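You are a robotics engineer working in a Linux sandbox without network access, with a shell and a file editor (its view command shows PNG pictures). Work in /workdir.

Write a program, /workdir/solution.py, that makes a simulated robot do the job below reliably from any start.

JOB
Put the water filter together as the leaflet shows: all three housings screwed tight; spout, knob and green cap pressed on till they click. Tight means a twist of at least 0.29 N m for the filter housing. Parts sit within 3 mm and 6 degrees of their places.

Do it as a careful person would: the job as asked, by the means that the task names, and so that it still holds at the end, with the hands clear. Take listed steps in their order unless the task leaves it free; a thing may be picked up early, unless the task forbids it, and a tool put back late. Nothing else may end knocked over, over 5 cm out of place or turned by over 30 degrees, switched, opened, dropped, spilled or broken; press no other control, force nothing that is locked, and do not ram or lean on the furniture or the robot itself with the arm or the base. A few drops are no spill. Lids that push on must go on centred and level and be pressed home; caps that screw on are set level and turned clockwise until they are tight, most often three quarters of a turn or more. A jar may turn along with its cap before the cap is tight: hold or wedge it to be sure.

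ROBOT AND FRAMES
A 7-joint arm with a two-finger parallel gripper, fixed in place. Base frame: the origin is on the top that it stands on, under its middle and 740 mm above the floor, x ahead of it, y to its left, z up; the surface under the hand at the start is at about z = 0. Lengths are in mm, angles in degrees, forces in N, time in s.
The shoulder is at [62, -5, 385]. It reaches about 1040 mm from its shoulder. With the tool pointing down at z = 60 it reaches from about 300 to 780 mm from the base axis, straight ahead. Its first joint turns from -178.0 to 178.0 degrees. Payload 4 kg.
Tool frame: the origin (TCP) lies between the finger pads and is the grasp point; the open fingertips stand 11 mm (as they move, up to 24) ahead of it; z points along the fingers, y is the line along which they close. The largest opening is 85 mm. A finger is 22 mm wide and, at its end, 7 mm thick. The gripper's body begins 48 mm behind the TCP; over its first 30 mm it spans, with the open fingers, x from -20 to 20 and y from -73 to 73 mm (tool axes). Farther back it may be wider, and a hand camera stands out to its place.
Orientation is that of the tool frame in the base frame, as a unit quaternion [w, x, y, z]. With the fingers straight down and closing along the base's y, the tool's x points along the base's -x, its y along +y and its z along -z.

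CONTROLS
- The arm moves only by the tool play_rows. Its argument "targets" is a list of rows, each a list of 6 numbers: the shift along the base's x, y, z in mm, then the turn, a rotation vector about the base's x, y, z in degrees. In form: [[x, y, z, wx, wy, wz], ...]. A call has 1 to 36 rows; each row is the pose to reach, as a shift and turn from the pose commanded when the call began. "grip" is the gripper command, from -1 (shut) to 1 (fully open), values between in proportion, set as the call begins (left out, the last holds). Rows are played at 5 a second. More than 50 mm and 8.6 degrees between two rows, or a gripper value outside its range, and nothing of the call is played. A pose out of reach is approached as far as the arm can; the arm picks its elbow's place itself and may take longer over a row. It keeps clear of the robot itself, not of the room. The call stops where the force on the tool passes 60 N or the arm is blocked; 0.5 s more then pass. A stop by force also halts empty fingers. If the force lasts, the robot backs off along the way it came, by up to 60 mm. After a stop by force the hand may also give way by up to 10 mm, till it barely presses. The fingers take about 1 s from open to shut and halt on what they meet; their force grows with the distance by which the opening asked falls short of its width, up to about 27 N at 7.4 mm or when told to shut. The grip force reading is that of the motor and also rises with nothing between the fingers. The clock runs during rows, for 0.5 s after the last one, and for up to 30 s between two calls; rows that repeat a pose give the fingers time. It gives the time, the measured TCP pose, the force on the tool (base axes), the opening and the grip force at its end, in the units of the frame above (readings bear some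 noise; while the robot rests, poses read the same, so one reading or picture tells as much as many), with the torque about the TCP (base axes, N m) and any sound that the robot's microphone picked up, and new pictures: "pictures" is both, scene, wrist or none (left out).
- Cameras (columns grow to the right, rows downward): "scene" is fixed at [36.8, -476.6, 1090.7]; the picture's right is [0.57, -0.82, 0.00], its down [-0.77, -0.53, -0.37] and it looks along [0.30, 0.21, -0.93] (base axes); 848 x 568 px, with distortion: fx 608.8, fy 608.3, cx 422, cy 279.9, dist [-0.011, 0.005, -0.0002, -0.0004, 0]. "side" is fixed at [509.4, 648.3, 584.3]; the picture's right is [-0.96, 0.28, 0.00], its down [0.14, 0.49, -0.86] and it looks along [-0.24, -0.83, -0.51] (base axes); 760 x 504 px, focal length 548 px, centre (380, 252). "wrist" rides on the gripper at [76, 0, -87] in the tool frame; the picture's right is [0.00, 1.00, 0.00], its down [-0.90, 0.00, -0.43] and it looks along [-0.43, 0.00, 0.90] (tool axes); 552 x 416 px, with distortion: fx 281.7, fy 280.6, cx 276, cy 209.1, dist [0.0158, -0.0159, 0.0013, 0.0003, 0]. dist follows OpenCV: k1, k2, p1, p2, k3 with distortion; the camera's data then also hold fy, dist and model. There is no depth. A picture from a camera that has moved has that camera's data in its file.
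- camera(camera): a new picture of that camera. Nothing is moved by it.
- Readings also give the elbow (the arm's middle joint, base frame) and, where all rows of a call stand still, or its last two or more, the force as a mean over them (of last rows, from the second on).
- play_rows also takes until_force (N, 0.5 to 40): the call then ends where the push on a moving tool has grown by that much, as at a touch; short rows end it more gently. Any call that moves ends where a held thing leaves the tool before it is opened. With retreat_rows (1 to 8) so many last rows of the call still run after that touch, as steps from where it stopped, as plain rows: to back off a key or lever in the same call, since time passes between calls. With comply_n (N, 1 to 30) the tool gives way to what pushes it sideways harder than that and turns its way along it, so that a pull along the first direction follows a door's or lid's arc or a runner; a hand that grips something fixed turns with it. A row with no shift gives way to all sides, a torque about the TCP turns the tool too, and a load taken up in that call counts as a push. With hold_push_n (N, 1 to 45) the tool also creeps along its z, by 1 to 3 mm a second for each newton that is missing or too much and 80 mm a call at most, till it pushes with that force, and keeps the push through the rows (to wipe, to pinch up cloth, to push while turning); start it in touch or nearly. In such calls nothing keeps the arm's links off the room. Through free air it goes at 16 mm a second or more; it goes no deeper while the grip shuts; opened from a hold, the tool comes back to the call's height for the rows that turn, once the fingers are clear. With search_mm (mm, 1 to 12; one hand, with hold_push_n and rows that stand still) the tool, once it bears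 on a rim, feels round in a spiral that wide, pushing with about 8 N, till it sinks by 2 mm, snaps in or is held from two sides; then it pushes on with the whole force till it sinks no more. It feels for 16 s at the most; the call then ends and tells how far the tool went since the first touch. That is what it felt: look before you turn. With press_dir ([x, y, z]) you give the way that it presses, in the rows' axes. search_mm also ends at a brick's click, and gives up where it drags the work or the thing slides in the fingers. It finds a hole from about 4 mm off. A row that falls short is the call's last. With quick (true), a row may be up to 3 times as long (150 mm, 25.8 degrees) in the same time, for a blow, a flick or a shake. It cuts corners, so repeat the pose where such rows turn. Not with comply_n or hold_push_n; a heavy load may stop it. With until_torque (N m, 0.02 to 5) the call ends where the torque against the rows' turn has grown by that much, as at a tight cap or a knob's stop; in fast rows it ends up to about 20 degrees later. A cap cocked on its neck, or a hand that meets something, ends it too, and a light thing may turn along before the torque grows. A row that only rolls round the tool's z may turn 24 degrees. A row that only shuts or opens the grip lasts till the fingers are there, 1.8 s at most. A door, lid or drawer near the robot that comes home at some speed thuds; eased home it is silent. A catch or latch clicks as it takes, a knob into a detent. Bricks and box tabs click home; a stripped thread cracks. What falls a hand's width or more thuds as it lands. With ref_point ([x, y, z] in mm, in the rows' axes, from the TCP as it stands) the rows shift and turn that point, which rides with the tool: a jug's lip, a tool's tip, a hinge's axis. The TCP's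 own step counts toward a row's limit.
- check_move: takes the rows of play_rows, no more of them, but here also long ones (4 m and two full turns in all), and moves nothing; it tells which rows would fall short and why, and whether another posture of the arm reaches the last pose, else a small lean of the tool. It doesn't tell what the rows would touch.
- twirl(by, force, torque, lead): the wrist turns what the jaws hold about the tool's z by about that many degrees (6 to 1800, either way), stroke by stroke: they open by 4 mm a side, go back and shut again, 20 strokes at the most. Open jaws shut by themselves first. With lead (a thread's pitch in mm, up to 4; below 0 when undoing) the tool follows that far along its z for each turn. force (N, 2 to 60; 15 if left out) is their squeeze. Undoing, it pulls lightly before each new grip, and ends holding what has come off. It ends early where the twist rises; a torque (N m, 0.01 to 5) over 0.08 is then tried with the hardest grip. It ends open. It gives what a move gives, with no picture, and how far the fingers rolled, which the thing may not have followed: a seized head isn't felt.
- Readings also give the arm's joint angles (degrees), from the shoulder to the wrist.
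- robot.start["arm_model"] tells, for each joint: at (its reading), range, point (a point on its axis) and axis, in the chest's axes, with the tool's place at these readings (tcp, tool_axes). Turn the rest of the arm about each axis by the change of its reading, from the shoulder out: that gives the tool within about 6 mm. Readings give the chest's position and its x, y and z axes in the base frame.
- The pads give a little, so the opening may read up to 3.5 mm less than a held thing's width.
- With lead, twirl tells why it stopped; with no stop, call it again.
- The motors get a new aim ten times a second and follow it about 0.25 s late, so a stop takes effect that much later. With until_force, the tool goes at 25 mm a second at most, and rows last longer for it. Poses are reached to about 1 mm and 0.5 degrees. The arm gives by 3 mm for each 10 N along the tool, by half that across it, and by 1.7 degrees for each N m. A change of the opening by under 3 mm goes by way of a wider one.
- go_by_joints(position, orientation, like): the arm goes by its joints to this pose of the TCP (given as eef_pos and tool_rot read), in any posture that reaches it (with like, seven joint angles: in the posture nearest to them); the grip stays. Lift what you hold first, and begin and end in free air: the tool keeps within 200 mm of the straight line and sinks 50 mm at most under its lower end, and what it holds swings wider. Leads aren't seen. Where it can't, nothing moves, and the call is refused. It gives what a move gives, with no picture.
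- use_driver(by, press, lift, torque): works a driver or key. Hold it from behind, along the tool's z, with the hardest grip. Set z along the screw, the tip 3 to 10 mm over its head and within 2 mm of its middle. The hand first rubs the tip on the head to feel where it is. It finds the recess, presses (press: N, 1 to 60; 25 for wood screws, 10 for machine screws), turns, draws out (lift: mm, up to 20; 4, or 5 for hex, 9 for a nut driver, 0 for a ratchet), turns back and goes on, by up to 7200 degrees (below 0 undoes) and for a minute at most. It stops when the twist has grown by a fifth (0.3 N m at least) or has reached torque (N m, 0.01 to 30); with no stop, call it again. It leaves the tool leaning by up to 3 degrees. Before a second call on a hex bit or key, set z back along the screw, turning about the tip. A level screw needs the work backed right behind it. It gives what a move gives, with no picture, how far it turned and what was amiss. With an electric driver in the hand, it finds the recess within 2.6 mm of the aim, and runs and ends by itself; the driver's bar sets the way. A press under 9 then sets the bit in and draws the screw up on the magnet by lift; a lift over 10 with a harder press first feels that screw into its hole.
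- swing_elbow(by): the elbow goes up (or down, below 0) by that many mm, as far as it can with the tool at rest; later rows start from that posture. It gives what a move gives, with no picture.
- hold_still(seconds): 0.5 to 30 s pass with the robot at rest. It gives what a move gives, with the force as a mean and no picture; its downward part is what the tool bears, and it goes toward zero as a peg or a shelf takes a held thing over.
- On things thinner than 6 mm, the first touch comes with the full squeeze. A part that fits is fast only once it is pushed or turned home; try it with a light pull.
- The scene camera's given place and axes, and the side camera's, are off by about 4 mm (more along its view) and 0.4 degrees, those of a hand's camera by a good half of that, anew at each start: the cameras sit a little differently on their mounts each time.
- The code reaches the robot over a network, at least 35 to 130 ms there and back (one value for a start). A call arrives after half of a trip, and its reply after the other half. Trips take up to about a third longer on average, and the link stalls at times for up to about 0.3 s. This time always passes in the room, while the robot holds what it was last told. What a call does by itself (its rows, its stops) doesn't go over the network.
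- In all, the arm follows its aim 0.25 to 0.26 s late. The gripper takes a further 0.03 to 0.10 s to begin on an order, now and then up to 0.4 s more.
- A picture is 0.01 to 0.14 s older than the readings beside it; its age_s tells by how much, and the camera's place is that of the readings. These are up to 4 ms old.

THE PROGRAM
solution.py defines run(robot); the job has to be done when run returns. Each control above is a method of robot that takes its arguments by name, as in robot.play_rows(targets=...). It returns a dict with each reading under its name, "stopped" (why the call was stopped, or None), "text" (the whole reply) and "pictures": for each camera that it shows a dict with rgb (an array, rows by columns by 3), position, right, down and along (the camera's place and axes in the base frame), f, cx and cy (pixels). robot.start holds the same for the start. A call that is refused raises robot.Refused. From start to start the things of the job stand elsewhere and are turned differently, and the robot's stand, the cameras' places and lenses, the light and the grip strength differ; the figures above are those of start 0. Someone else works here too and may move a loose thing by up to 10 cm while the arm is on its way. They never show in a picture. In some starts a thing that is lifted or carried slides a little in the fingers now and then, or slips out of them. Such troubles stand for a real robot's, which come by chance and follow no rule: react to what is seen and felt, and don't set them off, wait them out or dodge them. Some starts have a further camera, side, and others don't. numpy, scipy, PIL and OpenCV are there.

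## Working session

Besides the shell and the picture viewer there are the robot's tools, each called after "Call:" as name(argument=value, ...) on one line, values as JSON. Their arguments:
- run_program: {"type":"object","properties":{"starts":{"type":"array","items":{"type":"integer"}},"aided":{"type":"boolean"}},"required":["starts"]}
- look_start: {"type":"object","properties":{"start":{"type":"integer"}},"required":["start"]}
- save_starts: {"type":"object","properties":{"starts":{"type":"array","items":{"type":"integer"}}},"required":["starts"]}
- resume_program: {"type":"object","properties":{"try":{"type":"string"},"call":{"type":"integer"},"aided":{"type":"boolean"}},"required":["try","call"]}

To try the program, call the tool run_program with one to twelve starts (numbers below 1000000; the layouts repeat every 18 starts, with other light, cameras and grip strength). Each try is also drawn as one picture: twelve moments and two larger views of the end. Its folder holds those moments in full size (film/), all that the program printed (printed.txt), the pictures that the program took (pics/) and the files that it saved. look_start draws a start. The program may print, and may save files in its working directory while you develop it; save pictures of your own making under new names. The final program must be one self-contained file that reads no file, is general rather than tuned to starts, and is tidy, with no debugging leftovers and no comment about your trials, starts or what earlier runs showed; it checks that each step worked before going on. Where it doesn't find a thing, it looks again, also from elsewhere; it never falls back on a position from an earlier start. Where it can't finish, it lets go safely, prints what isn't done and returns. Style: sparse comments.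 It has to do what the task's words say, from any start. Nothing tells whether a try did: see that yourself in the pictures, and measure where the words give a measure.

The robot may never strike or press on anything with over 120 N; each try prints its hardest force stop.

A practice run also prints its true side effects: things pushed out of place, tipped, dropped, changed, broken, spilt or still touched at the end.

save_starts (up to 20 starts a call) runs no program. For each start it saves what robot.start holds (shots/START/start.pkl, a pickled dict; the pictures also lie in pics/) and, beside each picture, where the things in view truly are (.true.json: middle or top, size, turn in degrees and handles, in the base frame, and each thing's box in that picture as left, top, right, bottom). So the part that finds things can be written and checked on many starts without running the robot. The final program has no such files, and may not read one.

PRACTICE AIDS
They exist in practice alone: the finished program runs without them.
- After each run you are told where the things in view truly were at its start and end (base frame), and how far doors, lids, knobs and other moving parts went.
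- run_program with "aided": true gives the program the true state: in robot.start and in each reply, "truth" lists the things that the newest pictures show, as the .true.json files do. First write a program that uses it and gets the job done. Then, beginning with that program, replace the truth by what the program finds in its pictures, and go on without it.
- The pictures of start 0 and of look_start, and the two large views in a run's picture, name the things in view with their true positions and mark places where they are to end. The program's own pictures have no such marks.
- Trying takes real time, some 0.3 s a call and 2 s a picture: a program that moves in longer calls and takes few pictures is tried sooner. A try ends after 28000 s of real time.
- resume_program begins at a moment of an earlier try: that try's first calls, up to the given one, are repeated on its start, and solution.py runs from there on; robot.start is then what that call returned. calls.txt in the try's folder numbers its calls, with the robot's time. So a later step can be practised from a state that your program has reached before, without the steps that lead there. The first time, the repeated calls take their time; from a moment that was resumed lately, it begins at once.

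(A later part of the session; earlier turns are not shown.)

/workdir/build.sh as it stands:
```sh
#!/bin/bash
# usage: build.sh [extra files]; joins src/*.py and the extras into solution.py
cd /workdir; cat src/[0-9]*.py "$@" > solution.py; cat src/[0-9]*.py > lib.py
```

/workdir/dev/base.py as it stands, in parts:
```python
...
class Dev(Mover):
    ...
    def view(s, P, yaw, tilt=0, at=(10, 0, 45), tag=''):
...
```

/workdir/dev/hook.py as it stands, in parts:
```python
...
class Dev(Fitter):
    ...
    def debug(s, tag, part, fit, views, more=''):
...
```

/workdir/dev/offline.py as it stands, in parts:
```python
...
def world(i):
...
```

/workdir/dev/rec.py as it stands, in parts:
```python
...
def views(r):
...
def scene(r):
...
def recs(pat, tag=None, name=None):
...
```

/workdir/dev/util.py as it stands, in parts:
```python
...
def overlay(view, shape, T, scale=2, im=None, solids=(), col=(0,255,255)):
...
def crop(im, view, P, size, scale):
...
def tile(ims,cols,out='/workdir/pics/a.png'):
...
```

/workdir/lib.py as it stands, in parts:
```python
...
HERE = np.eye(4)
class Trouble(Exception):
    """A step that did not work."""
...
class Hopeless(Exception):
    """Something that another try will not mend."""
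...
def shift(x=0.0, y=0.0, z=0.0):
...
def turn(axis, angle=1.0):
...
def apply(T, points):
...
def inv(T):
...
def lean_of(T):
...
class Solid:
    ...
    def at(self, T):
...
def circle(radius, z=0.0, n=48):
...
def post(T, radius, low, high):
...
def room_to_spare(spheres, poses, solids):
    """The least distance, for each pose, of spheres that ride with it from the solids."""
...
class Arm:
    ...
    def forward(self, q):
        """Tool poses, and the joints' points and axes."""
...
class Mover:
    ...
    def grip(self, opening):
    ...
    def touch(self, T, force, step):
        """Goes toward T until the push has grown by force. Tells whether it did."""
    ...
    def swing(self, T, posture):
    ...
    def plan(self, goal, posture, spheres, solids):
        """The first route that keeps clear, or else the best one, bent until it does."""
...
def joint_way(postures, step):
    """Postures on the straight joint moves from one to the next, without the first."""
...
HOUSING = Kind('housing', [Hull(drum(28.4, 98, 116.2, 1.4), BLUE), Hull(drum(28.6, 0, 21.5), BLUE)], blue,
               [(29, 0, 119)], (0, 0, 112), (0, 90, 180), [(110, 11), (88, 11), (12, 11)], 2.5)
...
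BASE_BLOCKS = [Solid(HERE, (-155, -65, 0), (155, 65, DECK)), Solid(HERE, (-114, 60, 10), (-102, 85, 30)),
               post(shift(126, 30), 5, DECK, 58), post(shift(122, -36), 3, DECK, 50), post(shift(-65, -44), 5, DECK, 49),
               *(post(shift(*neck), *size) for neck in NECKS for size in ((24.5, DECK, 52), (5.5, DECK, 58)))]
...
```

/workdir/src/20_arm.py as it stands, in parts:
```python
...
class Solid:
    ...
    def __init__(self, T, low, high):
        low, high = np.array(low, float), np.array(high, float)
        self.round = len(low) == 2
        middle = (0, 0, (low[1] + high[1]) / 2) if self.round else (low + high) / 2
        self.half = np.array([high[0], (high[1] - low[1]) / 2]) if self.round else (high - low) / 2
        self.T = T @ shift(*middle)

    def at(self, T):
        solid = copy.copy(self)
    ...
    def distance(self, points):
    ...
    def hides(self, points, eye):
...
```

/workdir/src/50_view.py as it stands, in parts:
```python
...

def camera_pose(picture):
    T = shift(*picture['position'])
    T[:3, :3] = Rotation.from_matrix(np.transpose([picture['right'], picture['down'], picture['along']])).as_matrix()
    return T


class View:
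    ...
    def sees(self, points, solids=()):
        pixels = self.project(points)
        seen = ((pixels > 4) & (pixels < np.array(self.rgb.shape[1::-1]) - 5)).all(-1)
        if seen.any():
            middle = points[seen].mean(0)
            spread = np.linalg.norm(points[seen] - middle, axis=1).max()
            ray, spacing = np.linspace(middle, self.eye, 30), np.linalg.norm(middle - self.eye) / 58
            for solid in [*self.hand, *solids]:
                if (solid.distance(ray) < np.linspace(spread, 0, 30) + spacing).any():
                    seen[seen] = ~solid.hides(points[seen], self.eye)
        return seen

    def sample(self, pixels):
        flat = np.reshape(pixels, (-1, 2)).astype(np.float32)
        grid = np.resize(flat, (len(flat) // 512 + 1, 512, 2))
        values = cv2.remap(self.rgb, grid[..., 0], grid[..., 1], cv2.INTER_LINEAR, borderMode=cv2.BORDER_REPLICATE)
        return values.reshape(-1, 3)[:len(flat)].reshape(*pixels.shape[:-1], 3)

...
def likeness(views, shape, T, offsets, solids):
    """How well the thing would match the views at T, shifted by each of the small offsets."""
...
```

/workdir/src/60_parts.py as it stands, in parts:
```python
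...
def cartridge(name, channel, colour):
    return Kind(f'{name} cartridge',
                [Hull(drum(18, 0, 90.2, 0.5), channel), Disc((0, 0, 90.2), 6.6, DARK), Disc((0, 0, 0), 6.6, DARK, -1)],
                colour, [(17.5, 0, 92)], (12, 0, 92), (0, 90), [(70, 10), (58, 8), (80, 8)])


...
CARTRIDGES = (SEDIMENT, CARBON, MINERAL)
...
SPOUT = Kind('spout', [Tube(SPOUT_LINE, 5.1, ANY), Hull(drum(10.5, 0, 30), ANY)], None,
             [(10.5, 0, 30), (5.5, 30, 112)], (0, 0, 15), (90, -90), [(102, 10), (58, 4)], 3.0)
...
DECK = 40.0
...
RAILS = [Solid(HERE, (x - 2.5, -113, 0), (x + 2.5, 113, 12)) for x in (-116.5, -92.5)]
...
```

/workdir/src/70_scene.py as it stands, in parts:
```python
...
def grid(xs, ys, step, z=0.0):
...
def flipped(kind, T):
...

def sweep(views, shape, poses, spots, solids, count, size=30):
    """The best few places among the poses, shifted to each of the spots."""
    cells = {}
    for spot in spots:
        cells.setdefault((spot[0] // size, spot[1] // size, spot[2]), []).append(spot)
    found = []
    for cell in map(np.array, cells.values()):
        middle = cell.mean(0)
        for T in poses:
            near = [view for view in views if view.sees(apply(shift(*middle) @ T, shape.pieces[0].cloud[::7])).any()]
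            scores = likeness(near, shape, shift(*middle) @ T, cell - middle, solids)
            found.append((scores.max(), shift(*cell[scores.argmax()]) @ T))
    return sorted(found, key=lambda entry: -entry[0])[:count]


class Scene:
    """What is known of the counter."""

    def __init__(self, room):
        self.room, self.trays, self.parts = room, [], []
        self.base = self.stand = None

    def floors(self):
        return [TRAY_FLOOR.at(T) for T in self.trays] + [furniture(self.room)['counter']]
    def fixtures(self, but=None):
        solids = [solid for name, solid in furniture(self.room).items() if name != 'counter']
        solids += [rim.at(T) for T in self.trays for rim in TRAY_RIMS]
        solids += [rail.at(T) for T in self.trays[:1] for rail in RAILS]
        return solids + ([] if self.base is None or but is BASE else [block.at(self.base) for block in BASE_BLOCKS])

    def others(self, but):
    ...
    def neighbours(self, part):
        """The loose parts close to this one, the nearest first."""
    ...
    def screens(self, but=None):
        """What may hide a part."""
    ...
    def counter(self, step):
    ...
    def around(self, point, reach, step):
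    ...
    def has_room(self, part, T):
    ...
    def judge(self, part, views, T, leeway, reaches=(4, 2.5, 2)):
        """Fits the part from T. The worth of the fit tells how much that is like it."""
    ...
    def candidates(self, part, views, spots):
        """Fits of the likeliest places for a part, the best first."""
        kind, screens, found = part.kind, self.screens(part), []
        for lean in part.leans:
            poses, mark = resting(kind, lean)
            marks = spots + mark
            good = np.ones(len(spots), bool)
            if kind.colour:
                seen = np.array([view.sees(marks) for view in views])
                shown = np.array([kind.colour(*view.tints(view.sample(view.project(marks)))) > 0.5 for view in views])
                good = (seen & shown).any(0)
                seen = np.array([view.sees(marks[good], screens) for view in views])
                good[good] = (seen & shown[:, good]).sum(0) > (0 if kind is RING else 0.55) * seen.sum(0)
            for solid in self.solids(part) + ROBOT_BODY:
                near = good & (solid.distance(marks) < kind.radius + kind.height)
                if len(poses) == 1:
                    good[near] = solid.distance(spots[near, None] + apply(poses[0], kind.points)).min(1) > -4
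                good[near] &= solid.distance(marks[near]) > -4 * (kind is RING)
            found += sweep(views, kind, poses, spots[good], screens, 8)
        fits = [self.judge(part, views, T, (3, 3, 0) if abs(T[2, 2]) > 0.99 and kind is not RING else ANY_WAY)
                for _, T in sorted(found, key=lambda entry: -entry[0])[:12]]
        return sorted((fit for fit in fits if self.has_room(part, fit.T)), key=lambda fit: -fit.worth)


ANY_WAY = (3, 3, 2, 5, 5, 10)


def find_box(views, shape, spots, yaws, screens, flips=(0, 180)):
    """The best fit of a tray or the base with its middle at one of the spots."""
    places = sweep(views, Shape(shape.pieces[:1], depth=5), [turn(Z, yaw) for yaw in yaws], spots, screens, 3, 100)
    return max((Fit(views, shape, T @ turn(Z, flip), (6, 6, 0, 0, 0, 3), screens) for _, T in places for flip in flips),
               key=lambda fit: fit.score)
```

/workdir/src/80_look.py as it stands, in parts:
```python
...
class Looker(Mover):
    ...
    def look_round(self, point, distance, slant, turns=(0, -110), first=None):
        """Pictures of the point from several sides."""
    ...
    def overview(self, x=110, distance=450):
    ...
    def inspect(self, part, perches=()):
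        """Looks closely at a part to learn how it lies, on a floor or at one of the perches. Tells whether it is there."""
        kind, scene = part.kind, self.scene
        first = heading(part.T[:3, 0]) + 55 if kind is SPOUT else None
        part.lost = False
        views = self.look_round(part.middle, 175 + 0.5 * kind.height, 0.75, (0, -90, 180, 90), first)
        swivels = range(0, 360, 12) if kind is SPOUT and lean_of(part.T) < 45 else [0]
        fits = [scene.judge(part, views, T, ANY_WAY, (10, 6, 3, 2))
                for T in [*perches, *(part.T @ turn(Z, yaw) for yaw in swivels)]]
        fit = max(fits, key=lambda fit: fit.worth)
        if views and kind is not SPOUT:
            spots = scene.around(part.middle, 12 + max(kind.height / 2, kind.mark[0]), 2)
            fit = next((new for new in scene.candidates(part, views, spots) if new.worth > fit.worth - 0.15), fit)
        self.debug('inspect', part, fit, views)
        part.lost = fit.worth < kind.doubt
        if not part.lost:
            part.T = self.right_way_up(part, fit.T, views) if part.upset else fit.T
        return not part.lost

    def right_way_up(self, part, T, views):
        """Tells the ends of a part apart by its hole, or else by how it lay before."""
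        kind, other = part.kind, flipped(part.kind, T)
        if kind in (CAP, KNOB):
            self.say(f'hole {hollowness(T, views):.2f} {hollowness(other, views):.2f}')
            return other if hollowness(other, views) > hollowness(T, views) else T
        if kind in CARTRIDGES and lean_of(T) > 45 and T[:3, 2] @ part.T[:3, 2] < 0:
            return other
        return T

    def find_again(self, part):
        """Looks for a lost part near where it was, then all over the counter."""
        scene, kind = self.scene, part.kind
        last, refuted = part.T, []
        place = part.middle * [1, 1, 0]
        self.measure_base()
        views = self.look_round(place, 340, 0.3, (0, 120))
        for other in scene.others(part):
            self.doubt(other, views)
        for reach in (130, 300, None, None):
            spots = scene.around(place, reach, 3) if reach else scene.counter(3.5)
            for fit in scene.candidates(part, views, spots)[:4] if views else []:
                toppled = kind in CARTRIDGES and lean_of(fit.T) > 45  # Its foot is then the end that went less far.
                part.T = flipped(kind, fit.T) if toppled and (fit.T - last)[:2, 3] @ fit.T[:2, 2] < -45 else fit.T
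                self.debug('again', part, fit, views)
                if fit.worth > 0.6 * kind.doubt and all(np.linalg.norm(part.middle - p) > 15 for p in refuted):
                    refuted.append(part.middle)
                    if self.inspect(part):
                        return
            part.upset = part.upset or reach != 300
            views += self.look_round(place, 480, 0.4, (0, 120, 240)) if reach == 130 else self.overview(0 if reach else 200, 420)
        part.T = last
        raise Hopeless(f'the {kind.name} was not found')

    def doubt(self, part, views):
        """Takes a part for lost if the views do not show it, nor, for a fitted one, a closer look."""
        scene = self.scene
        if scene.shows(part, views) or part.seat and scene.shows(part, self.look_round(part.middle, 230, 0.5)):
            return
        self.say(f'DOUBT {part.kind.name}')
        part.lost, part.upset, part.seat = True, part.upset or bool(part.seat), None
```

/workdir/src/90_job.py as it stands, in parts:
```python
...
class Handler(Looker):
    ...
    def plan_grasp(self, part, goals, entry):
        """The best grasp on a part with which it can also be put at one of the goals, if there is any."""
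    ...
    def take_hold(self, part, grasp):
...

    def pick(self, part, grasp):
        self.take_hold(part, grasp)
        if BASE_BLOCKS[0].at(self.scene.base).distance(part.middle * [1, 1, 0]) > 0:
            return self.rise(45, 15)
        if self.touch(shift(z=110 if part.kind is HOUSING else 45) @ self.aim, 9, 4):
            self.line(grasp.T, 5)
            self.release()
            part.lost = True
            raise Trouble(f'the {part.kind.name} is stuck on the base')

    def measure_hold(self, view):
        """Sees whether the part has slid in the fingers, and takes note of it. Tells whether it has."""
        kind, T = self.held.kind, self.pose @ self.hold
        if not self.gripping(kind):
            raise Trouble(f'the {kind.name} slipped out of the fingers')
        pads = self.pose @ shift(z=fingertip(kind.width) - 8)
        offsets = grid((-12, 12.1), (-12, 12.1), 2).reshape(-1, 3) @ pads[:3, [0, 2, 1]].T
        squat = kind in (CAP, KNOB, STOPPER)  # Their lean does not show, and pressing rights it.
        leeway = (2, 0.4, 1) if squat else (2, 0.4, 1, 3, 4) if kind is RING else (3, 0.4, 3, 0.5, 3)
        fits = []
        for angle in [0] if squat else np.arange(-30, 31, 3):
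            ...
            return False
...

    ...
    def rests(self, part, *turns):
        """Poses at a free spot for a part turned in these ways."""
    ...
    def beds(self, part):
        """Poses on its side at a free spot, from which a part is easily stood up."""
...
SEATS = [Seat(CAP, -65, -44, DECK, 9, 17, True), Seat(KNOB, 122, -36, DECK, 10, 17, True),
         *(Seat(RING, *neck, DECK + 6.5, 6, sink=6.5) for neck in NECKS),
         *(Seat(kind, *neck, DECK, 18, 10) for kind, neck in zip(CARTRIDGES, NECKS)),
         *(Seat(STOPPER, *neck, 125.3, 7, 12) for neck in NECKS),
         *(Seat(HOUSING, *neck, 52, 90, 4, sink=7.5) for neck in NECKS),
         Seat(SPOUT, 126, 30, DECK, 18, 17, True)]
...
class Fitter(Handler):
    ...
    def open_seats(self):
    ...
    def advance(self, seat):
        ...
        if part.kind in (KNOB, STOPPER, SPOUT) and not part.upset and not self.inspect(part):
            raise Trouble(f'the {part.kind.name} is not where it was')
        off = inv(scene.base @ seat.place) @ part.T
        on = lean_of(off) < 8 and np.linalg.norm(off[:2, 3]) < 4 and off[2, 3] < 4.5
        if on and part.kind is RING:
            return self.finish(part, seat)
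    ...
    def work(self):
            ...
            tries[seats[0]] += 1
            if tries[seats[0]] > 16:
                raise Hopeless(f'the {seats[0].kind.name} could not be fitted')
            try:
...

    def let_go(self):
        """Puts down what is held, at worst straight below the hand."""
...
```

```bash
cd /workdir && python3 - <<'E'
from dev.ed import *
J='src/90_job.py'; L='src/80_look.py'; S='src/70_scene.py'; Vw='src/50_view.py'; A='src/20_arm.py'; P='src/60_parts.py'
sub(A,"""        self.T = T @ shift(*middle)

""","""        self.T, self.reach = T @ shift(*middle), np.linalg.norm(self.half)

""")
cut(Vw,"        if seen.any():\n            middle","    def sample",'''        solids = [*self.hand, *solids]
        if seen.any() and solids:
            middle = points[seen].mean(0)
            spread = np.linalg.norm(points[seen] - middle, axis=1).max()
            ray = middle + RAY * (self.eye - middle)
            width = (1 - RAY) * spread + np.linalg.norm(ray[1] - ray[0]) / 2
            gaps = np.linalg.norm(ray[:, None] - [solid.T[:3, 3] for solid in solids], axis=2) - width
            for solid, gap in zip(solids, gaps.min(0)):
                if gap < solid.reach and (solid.distance(ray) < width[:, 0]).any():
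                    seen[seen] = ~solid.hides(points[seen], self.eye)
        return seen

''')
sub(Vw,"""def camera_pose(picture):""","""RAY = np.linspace(0, 1, 30)[:, None]


def camera_pose(picture):""")
cut(S,"def sweep(","class Scene",'''def sweep(views, shape, poses, spots, solids, count, size=30):
    """The best few places among the poses, shifted to each of the spots."""
    cells, found = {}, []
    for spot, key in zip(spots, (spots - spots.min(0, initial=1e3)) // size):
        cells.setdefault(tuple(key), []).append(spot)
    for cell in map(np.array, cells.values()):
        middle = cell.mean(0)
        near = [view for view in views if view.sees(apply(shift(*middle) @ poses[0], shape.pieces[0].cloud[::7])).any()]
        for T in poses:
            scores = likeness(near, shape, shift(*middle) @ T, cell - middle, solids)
            found.append((scores.max(), shift(*cell[scores.argmax()]) @ T))
    return sorted(found, key=lambda entry: -entry[0])[:count]


''')
sub(S,"""        return sorted((fit for fit in fits if self.has_room(part, fit.T)), key=lambda fit: -fit.worth)
""",'''        return sorted((fit for fit in fits if self.has_room(part, fit.T)), key=lambda fit: -fit.worth)

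    def propped(self, part, views, T):
        """The best fit near T of a part that may lean against something."""
        kind, reach, pivot = part.kind, 20, shift(z=part.kind.height / 2)
        if kind is SPOUT and lean_of(T) < 45:
            reach, pivot = 6, HERE
            turns = [turn(Z, yaw) @ turn(Y, lean) for yaw in range(0, 360, 6) for lean in (0, 2.5, 5)]
        elif kind is SPOUT:
            reach, angles = 9, range(-12, 13, 4)
            turns = [T @ turn(X, a) @ turn(Y, b / 2) @ turn(Z, 1.5 * c) for a in angles for b in (-8, 0, 8) for c in angles]
        else:
            step = min(22.5, 1100 / max(kind.height, 3.2 * kind.radius))
            turns = [turn(Z, yaw) @ turn(X, lean) for lean in np.arange(0, 180.1, step)
                     for yaw in np.arange(0, 360, step / (np.sin(np.radians(lean)) + 0.01))]
        poses = [shift(*-R[:3, 3]) @ R @ inv(pivot) for R in turns]
        steps = np.linspace(-reach, reach, 11 if reach > 10 else 5)
        spots = (T @ pivot)[:3, 3] + np.stack(np.meshgrid(steps, steps, steps), -1).reshape(-1, 3)
        found = sweep(views, kind, poses, spots, self.screens(part), 8, 100)
        return max((self.judge(part, views, T, ANY_WAY, (7, 4, 2.5, 2)) for _, T in found), key=lambda fit: fit.worth)
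''')
cut(L,"        swivels = range(","        self.debug('inspect'",'''        fit = max((scene.judge(part, views, T, ANY_WAY, (10, 6, 3, 2)) for T in [part.T, *perches]),
                  key=lambda fit: fit.worth)
        if views and kind is not SPOUT:
            spots = scene.around(part.middle, 12 + max(kind.height / 2, kind.mark[0]), 2)
            fit = next((new for new in scene.candidates(part, views, spots) if new.worth > fit.worth - 0.15), fit)
        if views and (kind is SPOUT or part.upset and fit.worth < 0.6):
            new = scene.propped(part, views, part.T if kind is SPOUT else fit.T)
            if new.worth > max(fit.worth + 0.1 * (kind is not SPOUT), 0.35) and scene.has_room(part, new.T):
                fit = new
''')
E
./build.sh; cat > dev/p2.py <<'E'
from dev.rec import *
import time
def err(r,T):
    k=r['kind']; return np.round(apply(T,(27*(k is SPOUT),0,k.height/2))-r['truth']['centre'],1)
R=recs('runs/026_start181[48]','inspect','spout')+recs('runs/023_start180[13]','inspect','spout')
for r in R:
    sc,me=scene(r); vs=views(r); t=time.time()
    if np.linalg.norm(err(r,r['T']))>30: continue
    f=sc.propped(me,vs,r['prior']); print(r['dir'][-4:], r['views'][0][0], round(r['score'],2), err(r,r['T']),'->',round(f.score,2),round(f.worth,2),err(r,f.T),round(lean_of(f.T)),r['truth']['tilt'],round(time.time()-t))
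R=recs('runs/026_start1813','again','mineral')
for r in R[4:7]:
    sc,me=scene(r); vs=views(r); t=time.time()
    f=sc.propped(me,vs,r['T']); print(len(vs),round(r['score'],2), err(r,r['T']),'->',round(f.score,2),round(f.worth,2),err(r,f.T),round(lean_of(f.T)),r['truth']['tilt'],round(time.time()-t), sc.has_room(me,f.T))
E
python3 -m dev.p2; python3 -m dev.p1 | head -1 | cut -c1-80
```

```text
21.849594116210938 [np.float64(0.72), np.float64(0.69), np.float64(0.59), np.floTraceback (most recent call last):
  File "<frozen runpy>", line 203, in _run_module_as_main
  File "<frozen runpy>", line 88, in _run_code
  File "/workdir/dev/p2.py", line 5, in <module>
    R=recs('runs/026_start181[48]','inspect','spout')+recs('runs/023_start180[13]','inspect','spout')
      ~~~~^^^^^^^^^^^^^^^^^^^^^^^^^^^^^^^^^^^^^^^^^^^
  File "/workdir/dev/rec.py", line 20, in recs
    return [r for d in sorted(glob.glob(pat)) for r in load(d) if (tag is None or r['tag'] == tag) and (name is None or name in r['name'])]
                                                       ~~~~^^^
  File "/workdir/dev/rec.py", line 4, in load
    calls = [l.split() for l in open(d + '/calls.txt')]
                                ~~~~^^^^^^^^^^^^^^^^^^
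FileNotFoundError: [Errno 2] No such file or directory: 'runs/026_start1814/calls.txt'
```

```bash
cd /workdir && sed -i "s/026_start181\[48\]/026_start1818/" dev/p2.py && python3 -m dev.p2
```

```text
1818 701 0.74 [-1.1  0.5 -0.9] -> 0.74 0.63 [-1.   0.6 -0.7] 3 3 2
1818 741 0.72 [-0.2  1.3  0.3] -> 0.73 0.63 [-0.2  1.4  0.3] 93 93 2
1818 765 0.31 [-9.2  4.  18.5] -> 0.56 0.47 [ 1.2 -2.6  1.2] 90 93 2
1818 790 0.64 [ 0.6 -0.6 -0.5] -> 0.59 0.51 [ 4.4 -2.7  2.5] 94 93 2
1818 830 0.39 [ 3.8 -5.8  0.8] -> 0.79 0.68 [-0.4 -0.3 -0.5] 5 5 2
1818 840 0.45 [ 5.2 -3.7  2.1] -> 0.81 0.7 [-0.6 -0.2 -0.3] 5 5 2
1818 897 0.42 [ 4.1 -1.1 -1. ] -> 0.71 0.64 [-0.3 -0.5  0.1] 96 96 2
1818 937 0.81 [ 0.4 -0.2 -0.1] -> 0.81 0.75 [ 0.4 -0.2 -0.1] 93 93 2
1818 982 0.75 [-1.1  0.9 -0.2] -> 0.76 0.67 [-1.1  0.9 -0.1] 2 2 2
1818 1019 0.77 [0.2 1.3 0.1] -> 0.78 0.65 [0.2 1.4 0.1] 93 93 2
1818 1042 0.38 [ 0.9 -1.7 13.3] -> 0.56 0.44 [ 2.3 -2.4  1.6] 94 93 2
1801 414 0.91 [ 0.2  1.4 -0.7] -> 0.91 0.82 [ 0.2  1.4 -0.7] 3 3 2
1803 462 0.63 [-5.4  4.5 -1.1] -> 0.9 0.78 [ 1.1  0.3 -0.8] 2 3 2
5 0.15 [7.2 3.3 5. ] -> 0.93 0.9 [ 0.1  0.4 -0.3] 126 54 7 True
5 0.12 [3.7 3.2 5. ] -> 0.93 0.9 [-1.1 -0.6  0.6] 54 54 7 True
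5 0.13 [9.1 8.6 5. ] -> 0.92 0.89 [-1.1 -0.6  0.2] 54 54 7 True
```

```bash
cd /workdir && python3 - <<'E'
from dev.ed import *
J='src/90_job.py'; L='src/80_look.py'; S='src/70_scene.py'; P='src/60_parts.py'
sub(L,"""        if kind in CARTRIDGES and lean_of(T) > 45 and T[:3, 2] @ part.T[:3, 2] < 0:
            return other
        return T
""","""        return other if kind in CARTRIDGES and T[:3, 2] @ (part.T[:3, 2] + 2 * Z) < 0 else T
""")
cut(L,"        for reach in (130, 300, None, None):","    def doubt",'''        for stage, reach in enumerate((130, 200) if kind is SPOUT else (130, 300, None, None)):
            if stage:
                part.upset = True
                views += self.overview(200 * (stage == 3), 420) if stage > 1 else self.look_round(place, 480, 0.4, THIRDS)
            spots = scene.around(place, reach, 3) if reach else scene.counter(3.5)
            for rank, fit in enumerate(scene.candidates(part, views, spots)[:4]):
                toppled = kind in CARTRIDGES and lean_of(fit.T) > 45  # Its foot is then the end that went less far.
                part.T = flipped(kind, fit.T) if toppled and (fit.T - last)[:2, 3] @ fit.T[:2, 2] < -45 else fit.T
                self.debug('again', part, fit, views)
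                likely = fit.worth > 0.6 * kind.doubt or rank == 0 and part.upset
                if likely and all(np.linalg.norm(part.middle - p) > 15 for p in refuted):
                    refuted.append(part.middle)
                    if self.inspect(part):
                        return
        part.T = last
        raise Hopeless(f'the {kind.name} was not found')

''')
sub(L,"self.look_round(place, 480, 0.4, THIRDS)","self.look_round(place, 480, 0.4)")
sub(S,"""        solids += [rail.at(T) for T in self.trays[:1] for rail in RAILS]
""","""        solids += [rail.at(T) for T in self.trays[:1] for rail in RAILS]
        solids += [] if self.stand is None else [post(self.stand, 5.5, 0, 22)]
""")
sub(P,"[(70, 10), (58, 8), (80, 8)]","[(70, 10), (58, 8), (80, 8), (34, 8), (12, 8)]")
sub(J,"""            raise Trouble(f'the {part.kind.name} is not where it was')
        off = inv(""","""            raise Trouble(f'the {part.kind.name} is not where it was')
        if part.kind is SPOUT and lean_of(part.T) < 20 and part.T[2, 3] < DECK / 2:
            scene.stand = part.T
        off = inv(""")
sub(J,"offsets = grid((-12, 12.1), (-12, 12.1), 2)","offsets = grid((-14, 14.1), (-14, 24.1), 2)")
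E
./build.sh; cat > dev/p3.py <<'E'
from dev.rec import *
from dev.offline import world
r=recs('runs/026_start1820','inspect','sediment')[-1]
m=world(2); sc,me=scene(r); m.scene=sc; me.T=r['T']
print(np.round(inv(sc.room)@me.T,1))
for T in (me.T, flipped(me.kind, me.T)):
    me.T=T
    for goals in (m.rests(me,HERE), m.beds(me)):
        g=m.plan_grasp(me,goals,15); print(g and (g.cost, np.round(inv(T)@g.T,1)[:3,3], lean_of(g.T)))
print([(o.kind.name, np.round(apply(inv(sc.room),o.middle))) for o in sc.neighbours(me)])
ims=[crop(overlay(v,me.kind,r['T'],2),v,me.middle,440,2) for v in views(r)]; tile(ims,4)
E
python3 -m dev.p3
```

```text
[[  1.   -0.1   0.1 310.3]
 [  0.1   0.   -1.  -47.9]
 [  0.1   1.    0.   17.3]
 [  0.    0.    0.    1. ]]
None
(np.float64(95.55938565719376), array([ 0. , 15.2, 12. ]), np.float64(176.34533478244046))
None
(np.float64(25.93147828301268), array([  0. , -13.1,  71.7]), np.float64(170.07073805522188))
[('stopper', array([378., -98.,  10.]))]
```

View /workdir/pics/a.png

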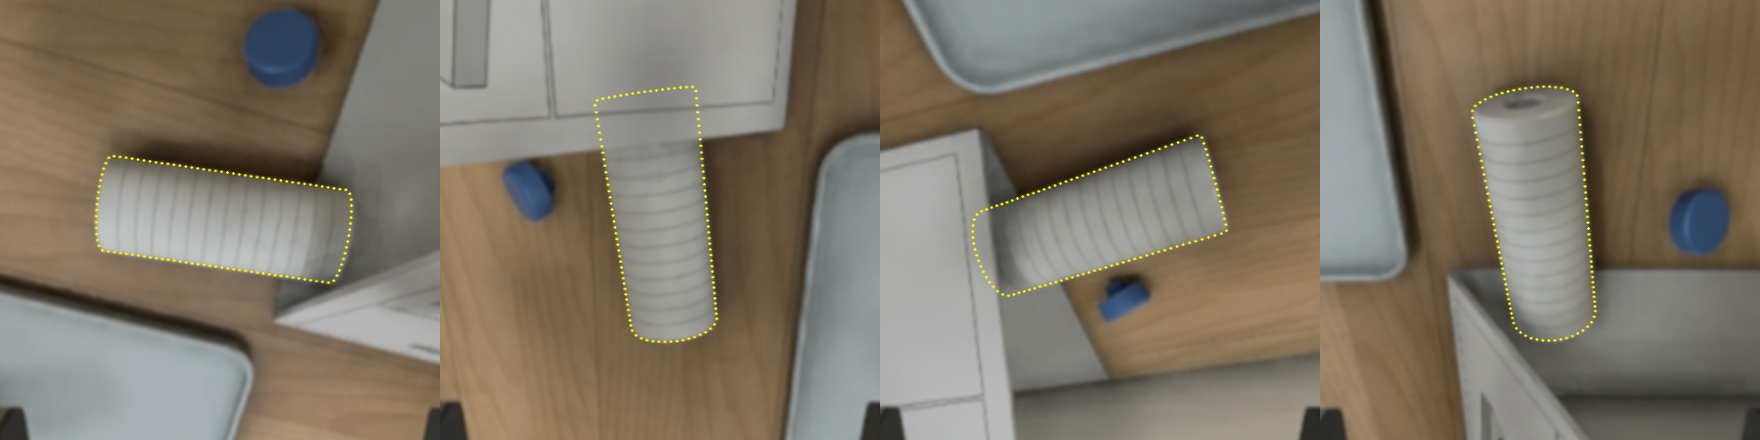

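```bash
cd /workdir && python3 - <<'E'
from dev.ed import *
J='src/90_job.py'; L='src/80_look.py'
sub(L,"""            if stage:
                part.upset = True
                views += self.overview(200 * (stage == 3), 420) if stage > 1 else self.look_round(place, 480, 0.4)
""","""            if stage == 1:
                part.upset, refuted = True, []
                views += self.look_round(place, 480, 0.4, (0, 120, 240))
            elif stage:
                views += self.overview(200 * (stage - 2), 420)
""")
sub(J,"""        self.take_hold(part, grasp)
        if BASE_BLOCKS[0]""","""        self.take_hold(part, grasp)
        self.draw_out()
        if BASE_BLOCKS[0]""")
sub(J,"""    def pick(self, part, grasp):""",'''    def draw_out(self):
        """Draws the held part out from under whatever overhangs it."""
        solids, spheres = self.scene.solids(self.held), self.spheres() * [1, 1, 1, 1, 0]

        def room(d, spheres):
            poses = [shift(*d + up * Z) @ self.aim for up in (15, 30, 45)] + [shift(*d / 2 + 8 * Z) @ self.aim]
            return room_to_spare(spheres, poses, solids).min()

        if lean_of(self.held.T) > 45 and room(np.zeros(3), spheres[-len(self.held.kind.points):]) < -3:
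            self.touch(shift(*max(circle(45, 3, 16), key=lambda d: room(d, spheres))) @ self.aim, 6, 4)

    def pick(self, part, grasp):''')
sub(J,"tries[seats[0]] > 16","tries[seats[0]] > 30")
E
cat > dev/drop3.py <<'E'

class Test(Dev):
    """drops parts at a random point of the carry; a part that is given up is left out"""
    dropped = set(); armed = False
    def insert(s, seat):
        key = (seat.kind, SEATS0.index(seat) % 3 == 0 and seat.kind is HOUSING)
        s.armed = key not in s.dropped; s.dropped.add(key)
        return super().insert(seat)
    def travel(s, goal, posture, spheres, solids):
        if not (s.armed and s.held): return super().travel(goal, posture, spheres, solids)
        s.armed = False; rng = np.random.default_rng(int(s.reply['clock'] * 10))
        route = s.plan(goal, posture, spheres, solids); way = joint_way(route, 2)
        k = int(len(way) * rng.uniform(0.02, 1))
        for q in [q for q in route[1:-1] if np.abs(way - q).max(1).argmin() < k] + [way[k]]:
            s.swing(s.arm.forward(q)[0][0], q)
        print('   DROP', s.robot.n, np.round((inv(s.scene.base) @ s.pose @ s.hold)[:3, 3]), 'lean', round(lean_of(s.pose @ s.hold)))
        s.grip(85); s.grip(0)
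        raise Trouble('test drop')
    def advance(s, seat):
        s.count = getattr(s, 'count', collections.Counter()); s.count[seat] += 1
        try:
            if s.count[seat] > 14: raise Hopeless('too many')
            return super().advance(seat)
        except Hopeless as e:
            print('SKIPPED', seat.kind.name, e); s.let_go()
            lost = [p for p in s.scene.parts if p.lost] or [p for p in s.scene.parts if p.kind is seat.kind and p.upset and not p.seat]
            for p in lost:
                s.scene.parts.remove(p); SEATS.remove([t for t in s.open_seats() if t.kind is p.kind][-1])
            if not lost: SEATS.remove(seat)
            s.count[seat] = 0
SEATS0 = list(SEATS)
E
./build.sh dev/hook.py dev/drop3.py; python3 -c "import solution"
```

```text
(no output)
```

Call:
run_program(starts=[1831,1832,1822,1824], aided=true)

```text
start 1831: the program ran to its end; ended at 3395 s after 1152 calls; force stops 0; side effects: none; picture: runs/027_start1831/film.png
truly, at the start (base frame, mm): water filter base middle [318.0, -116.0, 29.0], turned -130.0 degrees; sealing ring middle [562.0, 252.0, 14.0], turned -135.0 degrees; sediment cartridge middle [714.0, -47.0, 46.0], turned -90.0 degrees; cartridge stopper middle [661.0, 81.0, 12.0], turned 104.0 degrees; sealing ring middle [505.0, 195.0, 14.0], turned -135.0 degrees; carbon cartridge middle [565.0, 1.0, 50.0], turned -109.0 degrees; cartridge stopper middle [498.0, 432.0, 8.0], turned -119.0 degrees; sealing ring middle [448.0, 137.0, 14.0], turned -135.0 degrees; mineral cartridge middle [410.0, 85.0, 46.0], turned 52.0 degrees; cartridge stopper middle [520.0, -118.0, 8.0], turned -66.0 degrees; filter housing middle [-118.0, -391.0, 60.0], turned -64.0 degrees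; filter housing middle [-146.0, -247.0, 60.0], turned -60.0 degrees; filter housing middle [311.0, -550.0, 60.0], turned 165.0 degrees; filter spout middle [106.0, -325.0, 74.0], turned -135.0 degrees; flow knob middle [69.0, -447.0, 14.0], turned -143.0 degrees; vent cap middle [115.0, -236.0, 11.0], turned 133.0 degrees
truly, at the end (base frame, mm): water filter base middle [318.0, -115.0, 29.0], turned -130.0 degrees; sealing ring middle [336.0, -101.0, 42.0], turned -160.0 degrees; sediment cartridge middle [391.0, -35.0, 86.0], turned -27.0 degrees; cartridge stopper middle [391.0, -36.0, 133.0], turned 36.0 degrees; sealing ring middle [391.0, -35.0, 42.0], turned -171.0 degrees; carbon cartridge middle [335.0, -101.0, 86.0], turned 27.0 degrees; cartridge stopper middle [336.0, -102.0, 133.0], turned 110.0 degrees; sealing ring middle [280.0, -168.0, 42.0], turned -49.0 degrees; mineral cartridge middle [279.0, -167.0, 86.0], turned 34.0 degrees; cartridge stopper middle [280.0, -167.0, 133.0], turned 64.0 degrees; filter housing middle [391.0, -36.0, 103.0], turned 143.0 degrees; filter housing middle [280.0, -167.0, 103.0], turned 21.0 degrees; filter housing middle [336.0, -102.0, 103.0], turned 146.0 degrees; filter spout middle [117.0, -316.0, 13.0], turned -69.0 degrees; flow knob middle [205.0, -180.0, 51.0], turned -87.0 degrees; vent cap middle [319.0, -31.0, 47.0], turned 138.0 degrees
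The water filter is put together. 1151 calls; 20 troubles

start 1832: the program ran to its end; ended at 3308 s after 1194 calls; force stops 0; side effects: wf spout was dropped, not set down; wf housing1 was dropped, not set down; wf housing2 was dropped, not set down; wf cartridge3 was dropped, not set down; picture: runs/027_start1832/film.png
truly, at the start (base frame, mm): water filter base middle [331.0, 352.0, 29.0], turned 90.0 degrees; sealing ring middle [219.0, 776.0, 14.0], turned -90.0 degrees; sediment cartridge middle [386.0, 678.0, 50.0], turned 176.0 degrees; cartridge stopper middle [278.0, 620.0, 12.0], turned 13.0 degrees; sealing ring middle [219.0, 695.0, 14.0], turned -90.0 degrees; carbon cartridge middle [445.0, 345.0, 46.0], turned 179.0 degrees; cartridge stopper middle [456.0, 561.0, 9.0], turned 97.0 degrees; sealing ring middle [219.0, 614.0, 14.0], turned -90.0 degrees; mineral cartridge middle [561.0, 685.0, 46.0], turned 20.0 degrees; cartridge stopper middle [414.0, 607.0, 12.0], turned -79.0 degrees; filter housing middle [460.0, 55.0, 64.0], turned -98.0 degrees; filter housing middle [283.0, -96.0, 64.0], turned 91.0 degrees; filter housing middle [467.0, -23.0, 64.0], turned 80.0 degrees; filter spout middle [332.0, 9.0, 74.0], turned -98.0 degrees; flow knob middle [363.0, -80.0, 14.0], turned -27.0 degrees; vent cap middle [223.0, 358.0, 7.0], turned 78.0 degrees
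truly, at the end (base frame, mm): water filter base middle [331.0, 352.0, 29.0], turned 90.0 degrees; sealing ring middle [327.0, 417.0, 42.0], turned -50.0 degrees; sediment cartridge middle [325.0, 244.0, 86.0], turned -128.0 degrees; cartridge stopper middle [325.0, 243.0, 133.0], turned -46.0 degrees; sealing ring middle [326.0, 330.0, 42.0], turned 73.0 degrees; carbon cartridge middle [327.0, 330.0, 86.0], turned 73.0 degrees; cartridge stopper middle [327.0, 417.0, 133.0], turned 142.0 degrees; sealing ring middle [325.0, 244.0, 42.0], turned -169.0 degrees; mineral cartridge middle [326.0, 416.0, 86.0], turned -120.0 degrees; cartridge stopper middle [-7.0, 486.0, 13.0], turned -28.0 degrees; filter housing middle [326.0, 330.0, 103.0], turned 63.0 degrees; filter housing middle [388.0, -162.0, 35.0], turned -81.0 degrees; filter housing middle [325.0, 244.0, 103.0], turned 79.0 degrees; filter spout middle [311.0, 505.0, 111.0], turned 89.0 degrees; flow knob middle [377.0, 474.0, 51.0], turned 56.0 degrees; vent cap middle [384.0, 287.0, 47.0], turned 63.0 degrees
The water filter is put together. 1182 calls; 17 troubles

start 1822: the program ran to its end; ended at 3724 s after 1537 calls; force stops 0; side effects: wf cartridge3 was dropped, not set down; wf housing2 was dropped, not set down; wf spout was dropped, not set down; wf housing3 was dropped, not set down; picture: runs/027_start1822/film.png
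truly, at the start (base frame, mm): water filter base middle [317.0, -138.0, 29.0], turned -86.0 degrees; sealing ring middle [219.0, 276.0, 14.0], turned -90.0 degrees; sediment cartridge middle [370.0, 200.0, 50.0], turned -117.0 degrees; cartridge stopper middle [401.0, 290.0, 12.0], turned -59.0 degrees; sealing ring middle [219.0, 195.0, 14.0], turned -90.0 degrees; carbon cartridge middle [444.0, 3.0, 46.0], turned -32.0 degrees; cartridge stopper middle [450.0, -170.0, 8.0], turned 72.0 degrees; sealing ring middle [219.0, 114.0, 14.0], turned -90.0 degrees; mineral cartridge middle [563.0, 132.0, 46.0], turned 115.0 degrees; cartridge stopper middle [296.0, 289.0, 12.0], turned -173.0 degrees; filter housing middle [545.0, -434.0, 60.0], turned 165.0 degrees; filter housing middle [281.0, -536.0, 64.0], turned 11.0 degrees; filter housing middle [560.0, -520.0, 60.0], turned -170.0 degrees; filter spout middle [284.0, -444.0, 74.0], turned -86.0 degrees; flow knob middle [324.0, -636.0, 10.0], turned 160.0 degrees; vent cap middle [389.0, -531.0, 11.0], turned 163.0 degrees
truly, at the end (base frame, mm): water filter base middle [310.0, -136.0, 29.0], turned -83.0 degrees; sealing ring middle [312.0, -114.0, 42.0], turned -67.0 degrees; sediment cartridge middle [301.0, -28.0, 86.0], turned 178.0 degrees; cartridge stopper middle [301.0, -28.0, 133.0], turned -106.0 degrees; sealing ring middle [302.0, -28.0, 42.0], turned -173.0 degrees; carbon cartridge middle [312.0, -114.0, 86.0], turned -19.0 degrees; cartridge stopper middle [471.0, -123.0, 9.0], turned 23.0 degrees; sealing ring middle [322.0, -199.0, 42.0], turned -120.0 degrees; mineral cartridge middle [322.0, -198.0, 86.0], turned 86.0 degrees; cartridge stopper middle [208.0, -163.0, 8.0], turned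 76.0 degrees; filter housing middle [301.0, -28.0, 103.0], turned -93.0 degrees; filter housing middle [386.0, 201.0, 64.0], turned -50.0 degrees; filter housing middle [354.0, -404.0, 32.0], turned 38.0 degrees; filter spout middle [336.0, -375.0, 37.0], turned -151.0 degrees; flow knob middle [280.0, -263.0, 51.0], turned 165.0 degrees; vent cap middle [377.0, -63.0, 9.0], turned 11.0 degrees
The water filter is put together. 1537 calls; 24 troubles

start 1824: the program ran to its end; ended at 2988 s after 1090 calls; force stops 0; side effects: wf bung2 on the floor; wf housing3 was dropped, not set down; wf housing1 was dropped, not set down; wf spout was dropped, not set down; picture: runs/027_start1824/film.png
truly, at the start (base frame, mm): water filter base middle [277.0, 265.0, 29.0], turned 90.0 degrees; sealing ring middle [219.0, 676.0, 14.0], turned -90.0 degrees; sediment cartridge middle [390.0, 519.0, 50.0], turned -171.0 degrees; cartridge stopper middle [534.0, 634.0, 8.0], turned 105.0 degrees; sealing ring middle [219.0, 595.0, 14.0], turned -90.0 degrees; carbon cartridge middle [426.0, 281.0, 46.0], turned 163.0 degrees; cartridge stopper middle [375.0, 628.0, 12.0], turned 34.0 degrees; sealing ring middle [219.0, 514.0, 14.0], turned -90.0 degrees; mineral cartridge middle [13.0, 666.0, 46.0], turned 7.0 degrees; cartridge stopper middle [434.0, 578.0, 12.0], turned -71.0 degrees; filter housing middle [411.0, -25.0, 64.0], turned -171.0 degrees; filter housing middle [223.0, -172.0, 64.0], turned -102.0 degrees; filter housing middle [263.0, -255.0, 60.0], turned -11.0 degrees; filter spout middle [321.0, -79.0, 74.0], turned -88.0 degrees; flow knob middle [399.0, 81.0, 10.0], turned 175.0 degrees; vent cap middle [431.0, -132.0,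 11.0], turned 44.0 degrees
truly, at the end (base frame, mm): water filter base middle [275.0, 264.0, 29.0], turned 88.0 degrees; sealing ring middle [272.0, 328.0, 42.0], turned -103.0 degrees; sediment cartridge middle [267.0, 156.0, 86.0], turned 127.0 degrees; cartridge stopper middle [268.0, 156.0, 133.0], turned 168.0 degrees; sealing ring middle [269.0, 242.0, 42.0], turned 169.0 degrees; carbon cartridge middle [270.0, 242.0, 86.0], turned 108.0 degrees; cartridge stopper middle [-1000.0, 699.0, -727.0], turned 155.0 degrees; sealing ring middle [269.0, 155.0, 42.0], turned -92.0 degrees; mineral cartridge middle [272.0, 328.0, 86.0], turned -1.0 degrees; cartridge stopper middle [273.0, 327.0, 133.0], turned -29.0 degrees; filter housing middle [268.0, 156.0, 103.0], turned -179.0 degrees; filter housing middle [222.0, -172.0, 64.0], turned -102.0 degrees; filter housing middle [270.0, 242.0, 103.0], turned 36.0 degrees; filter spout middle [283.0, 464.0, 34.0], turned 146.0 degrees; flow knob middle [324.0, 384.0, 51.0], turned -108.0 degrees; vent cap middle [327.0, 197.0, 47.0], turned 74.0 degrees
The water filter is put together. 1071 calls; 13 troubles
```

```bash
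cd /workdir; cat > dev/drops.py <<'E'
"""one line per drop: where, what was found, and the troubles after it"""
import sys, re
for d in sys.argv[1:]:
    print('==', d); out = ''; name = ''
    for l in open(d + '/log.txt'):
        l = re.sub(r'\s+', ' ', l).strip()
        if m := re.match(r'([A-Z ]+) \d+ [\d.]+$', l): name = m[1][:4]
        if l.startswith('DROP'): print(out); out = name + ' ' + l[5:].replace(' lean 0', '') + ':'
        elif m := re.match(r'inspect (\w+).*lean (\d+) worth ([\d.]+)(.*err \[([^\]]*)\] true tilt (\d+))?', l):
            e = max(abs(float(x)) for x in m[5].split()) if m[5] else -1
            if e > 3 or e < 0 or float(m[3]) < .45 or abs(int(m[2]) - 90) < 80: out += f' {m[1][:3]}(w{m[3][1:]} L{m[2]}/{m[6]} e{e:.0f})'
        elif 'MOVE' in l: out += ' mv'
        elif 'DOUBT' in l: out += ' DOUBT-' + l.split()[3][:4]
        elif l.startswith('Trying') and 'test drop' not in l: out += ' !' + l[17:].replace('the ', '')[:34]
        elif l.startswith('SKIP') or l.startswith('FAIL'): out += ' **' + l[:70]
        elif l.startswith('seated'): out += ' ok'
    print(out)
E
python3 -m dev.drops runs/027_* | cut -c1-620
```

```text
== runs/027_start1822

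VENT 31 [152. 78. 260.] lean 7: ven(w.87 L93/86 e0) mv !fingers met something beside vent  ven(w.81 L95/86 e1) mv !fingers met something beside vent  ven(w.49 L93/86 e1) mv ven(w.88 L89/90 e1) mv !vent cap is not where it was. ven(w.93 L89/90 e0) mv mv mv mv mv **SKIPPED vent cap too many
KNOB 302 [240. -21. 271.]: ok
RING 363 [-227. 34. 89.]: ok ok ok
SEDI 460 [-282. 88. 65.]: ok
CARB 509 [-102. 110. 63.]: ok
MINE 562 [ 1. 136. 110.] lean 7: min(w.85 L90/90 e1) mv min(w.94 L90/90 e2) mv ok
STOP 686 [-28. 105. 119.] lean 1: sto(w.85 L40/40 e1) ok ok ok
HOUS 799 [-66. 34. 188.]: hou(w.70 L65/114 e88) ok
HOUS 865 [288. 166. 145.] lean 4: hou(w.48 L90/90 e2) mv !housing did not go on. !housing did not go on. !housing did not go on. !housing did not go on. !housing did not go on. !housing did not go on. !housing did not go on. !housing did not go on. !housing did not go on. !housing did not go on. !housing did not go on. **SKIPPED housing too many
SPOU 1471 [188. 5. 91.] lean 1: spo(w.07 L4/67 e67) DOUBT-stop spo(w.22 L88/67 e22) spo(w.23 L91/67 e24) spo(w.09 L92/67 e220) **SKIPPED spout the spout was not found
== runs/027_start1824

VENT 34 [-284. -175. 177.]: ok
KNOB 102 [-110. -109. 75.] lean 3: DOUBT-stop ok
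RING 183 [105. -11. 155.] lean 6: rin(w.01 L1/24 e51) rin(w.85 L22/24 e1) ok ok ok
SEDI 292 [-51. -28. 109.]: sed(w.60 L90/90 e1) mv !a part slipped out of fingers. sed(w.82 L89/90 e1) mv ok
CARB 404 [ 9. -75. 78.]: car(w.56 L90/90 e0) mv car(w.91 L90/90 e0) mv !a move ended early: held thing lef car(w.81 L90/90 e1) mv ok
MINE 541 [206. 50. 98.]: min(w.88 L46/46 e1) ok
STOP 600 [ 63. -109. 165.]: sto(w.87 L39/40 e1) ok ok ok
HOUS 716 [-113. 5. 191.]: ok
HOUS 764 [-30. -8. 189.]: DOUBT-stop hou(w.50 L90/90 e2) sto(w.00 L1/0 e84) DOUBT-hous sto(w.09 L42/0 e320) sto(w.03 L92/0 e208) **SKIPPED stopper the stopper was not found mv !a part slipped out of fingers. hou(w.45 L91/90 e1) mv ok
SPOU 1002 [131. 28. 118.]: spo(w.07 L2/113 e80) spo(w.19 L88/113 e82) spo(w.17 L91/113 e29) spo(w.18 L90/113 e57) spo(w.16 L83/113 e40) **SKIPPED spout the spout was not found
== runs/027_start1831

VENT 47 [107. -14. 103.]: ok
KNOB 109 [203. 34. 104.] lean 4: DOUBT-spou ok
RING 180 [-184. 2. 119.]: ok ok !a part slipped out of fingers. !a part slipped out of fingers. !a part slipped out of fingers. !a part slipped out of fingers. ok
SEDI 395 [-139. 53. 206.]: ok
CARB 445 [-68. 58. 202.]: car(w.69 L90/90 e1) mv car(w.92 L90/90 e2) mv ok
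MINE 558 [-182. 21. 118.]: ok
STOP 622 [-129. 114. 129.]: sto(w.58 L90/90 e0) ok ok mv sto(w.63 L91/90 e0) mv ok
HOUS 780 [353. 44. 63.]: ok
HOUS 846 [245. 103. 73.]: ok ok
SPOU 947 [208. 14. 78.] lean 1: spo(w.06 L4/93 e61) spo(w.65 L93/93 e1) !spout is out of reach. spo(w.06 L4/93 e62) spo(w.64 L93/93 e1) !spout is out of reach. spo(w.07 L4/93 e61) spo(w.66 L93/93 e1) !spout is out of reach. spo(w.07 L4/93 e60) spo(w.64 L93/93 e1) !spout is out of reach. spo(w.06 L4/93 e60) spo(w.66 L93/93 e1) !spout is out of reach. spo(w.06 L5/93 e60) spo(w.64 L93/93 e1) !spout is out of reach. spo(w.06 L4/93 e60) spo(w.63 L93/93 e1) **SKIPPED spout too many
== runs/027_start1832

VENT 32 [-16. 55. 131.] lean 1: ok
KNOB 100 [-286. 3. 310.] lean 7: ok
RING 155 [188. -3. 105.]: ok !ring was missed. !ring was missed. !a part slipped out of fingers. ok ok
SEDI 331 [306. -58. 61.]: ok
CARB 382 [-16. -12. 107.]: car(w.64 L90/90 e1) mv car(w.92 L90/90 e2) mv !a move ended early: held thing lef ok
MINE 515 [-61. 76. 279.] lean 20: min(w.88 L90/90 e1) mv !a move ended early: held thing lef ok
STOP 633 [-107. 13. 222.]: ok ok sto(w.90 L41/41 e1) ok
HOUS 729 [-114. 2. 232.]: hou(w.01 L3/90 e106) DOUBT-stop hou(w.45 L90/90 e2) sto(w.00 L1/0 e87) sto(w.84 L40/40 e1) ok ok
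HOUS 853 [-437. 4. 232.] lean 7: hou(w.01 L180/98 e40) hou(w.01 L180/98 e45) hou(w.01 L180/98 e40) **SKIPPED housing the housing was not found mv ok
SPOU 1008 [-303. -8. 52.] lean 3: spo(w.05 L6/93 e62) spo(w.55 L93/93 e1) mv spo(w.62 L91/93 e7) !spout is out of reach. spo(w.04 L3/93 e110) spo(w.59 L93/93 e1) mv !a move ended early: held thing lef spo(w.04 L4/93 e110) spo(w.60 L93/93 e2) mv ok
```

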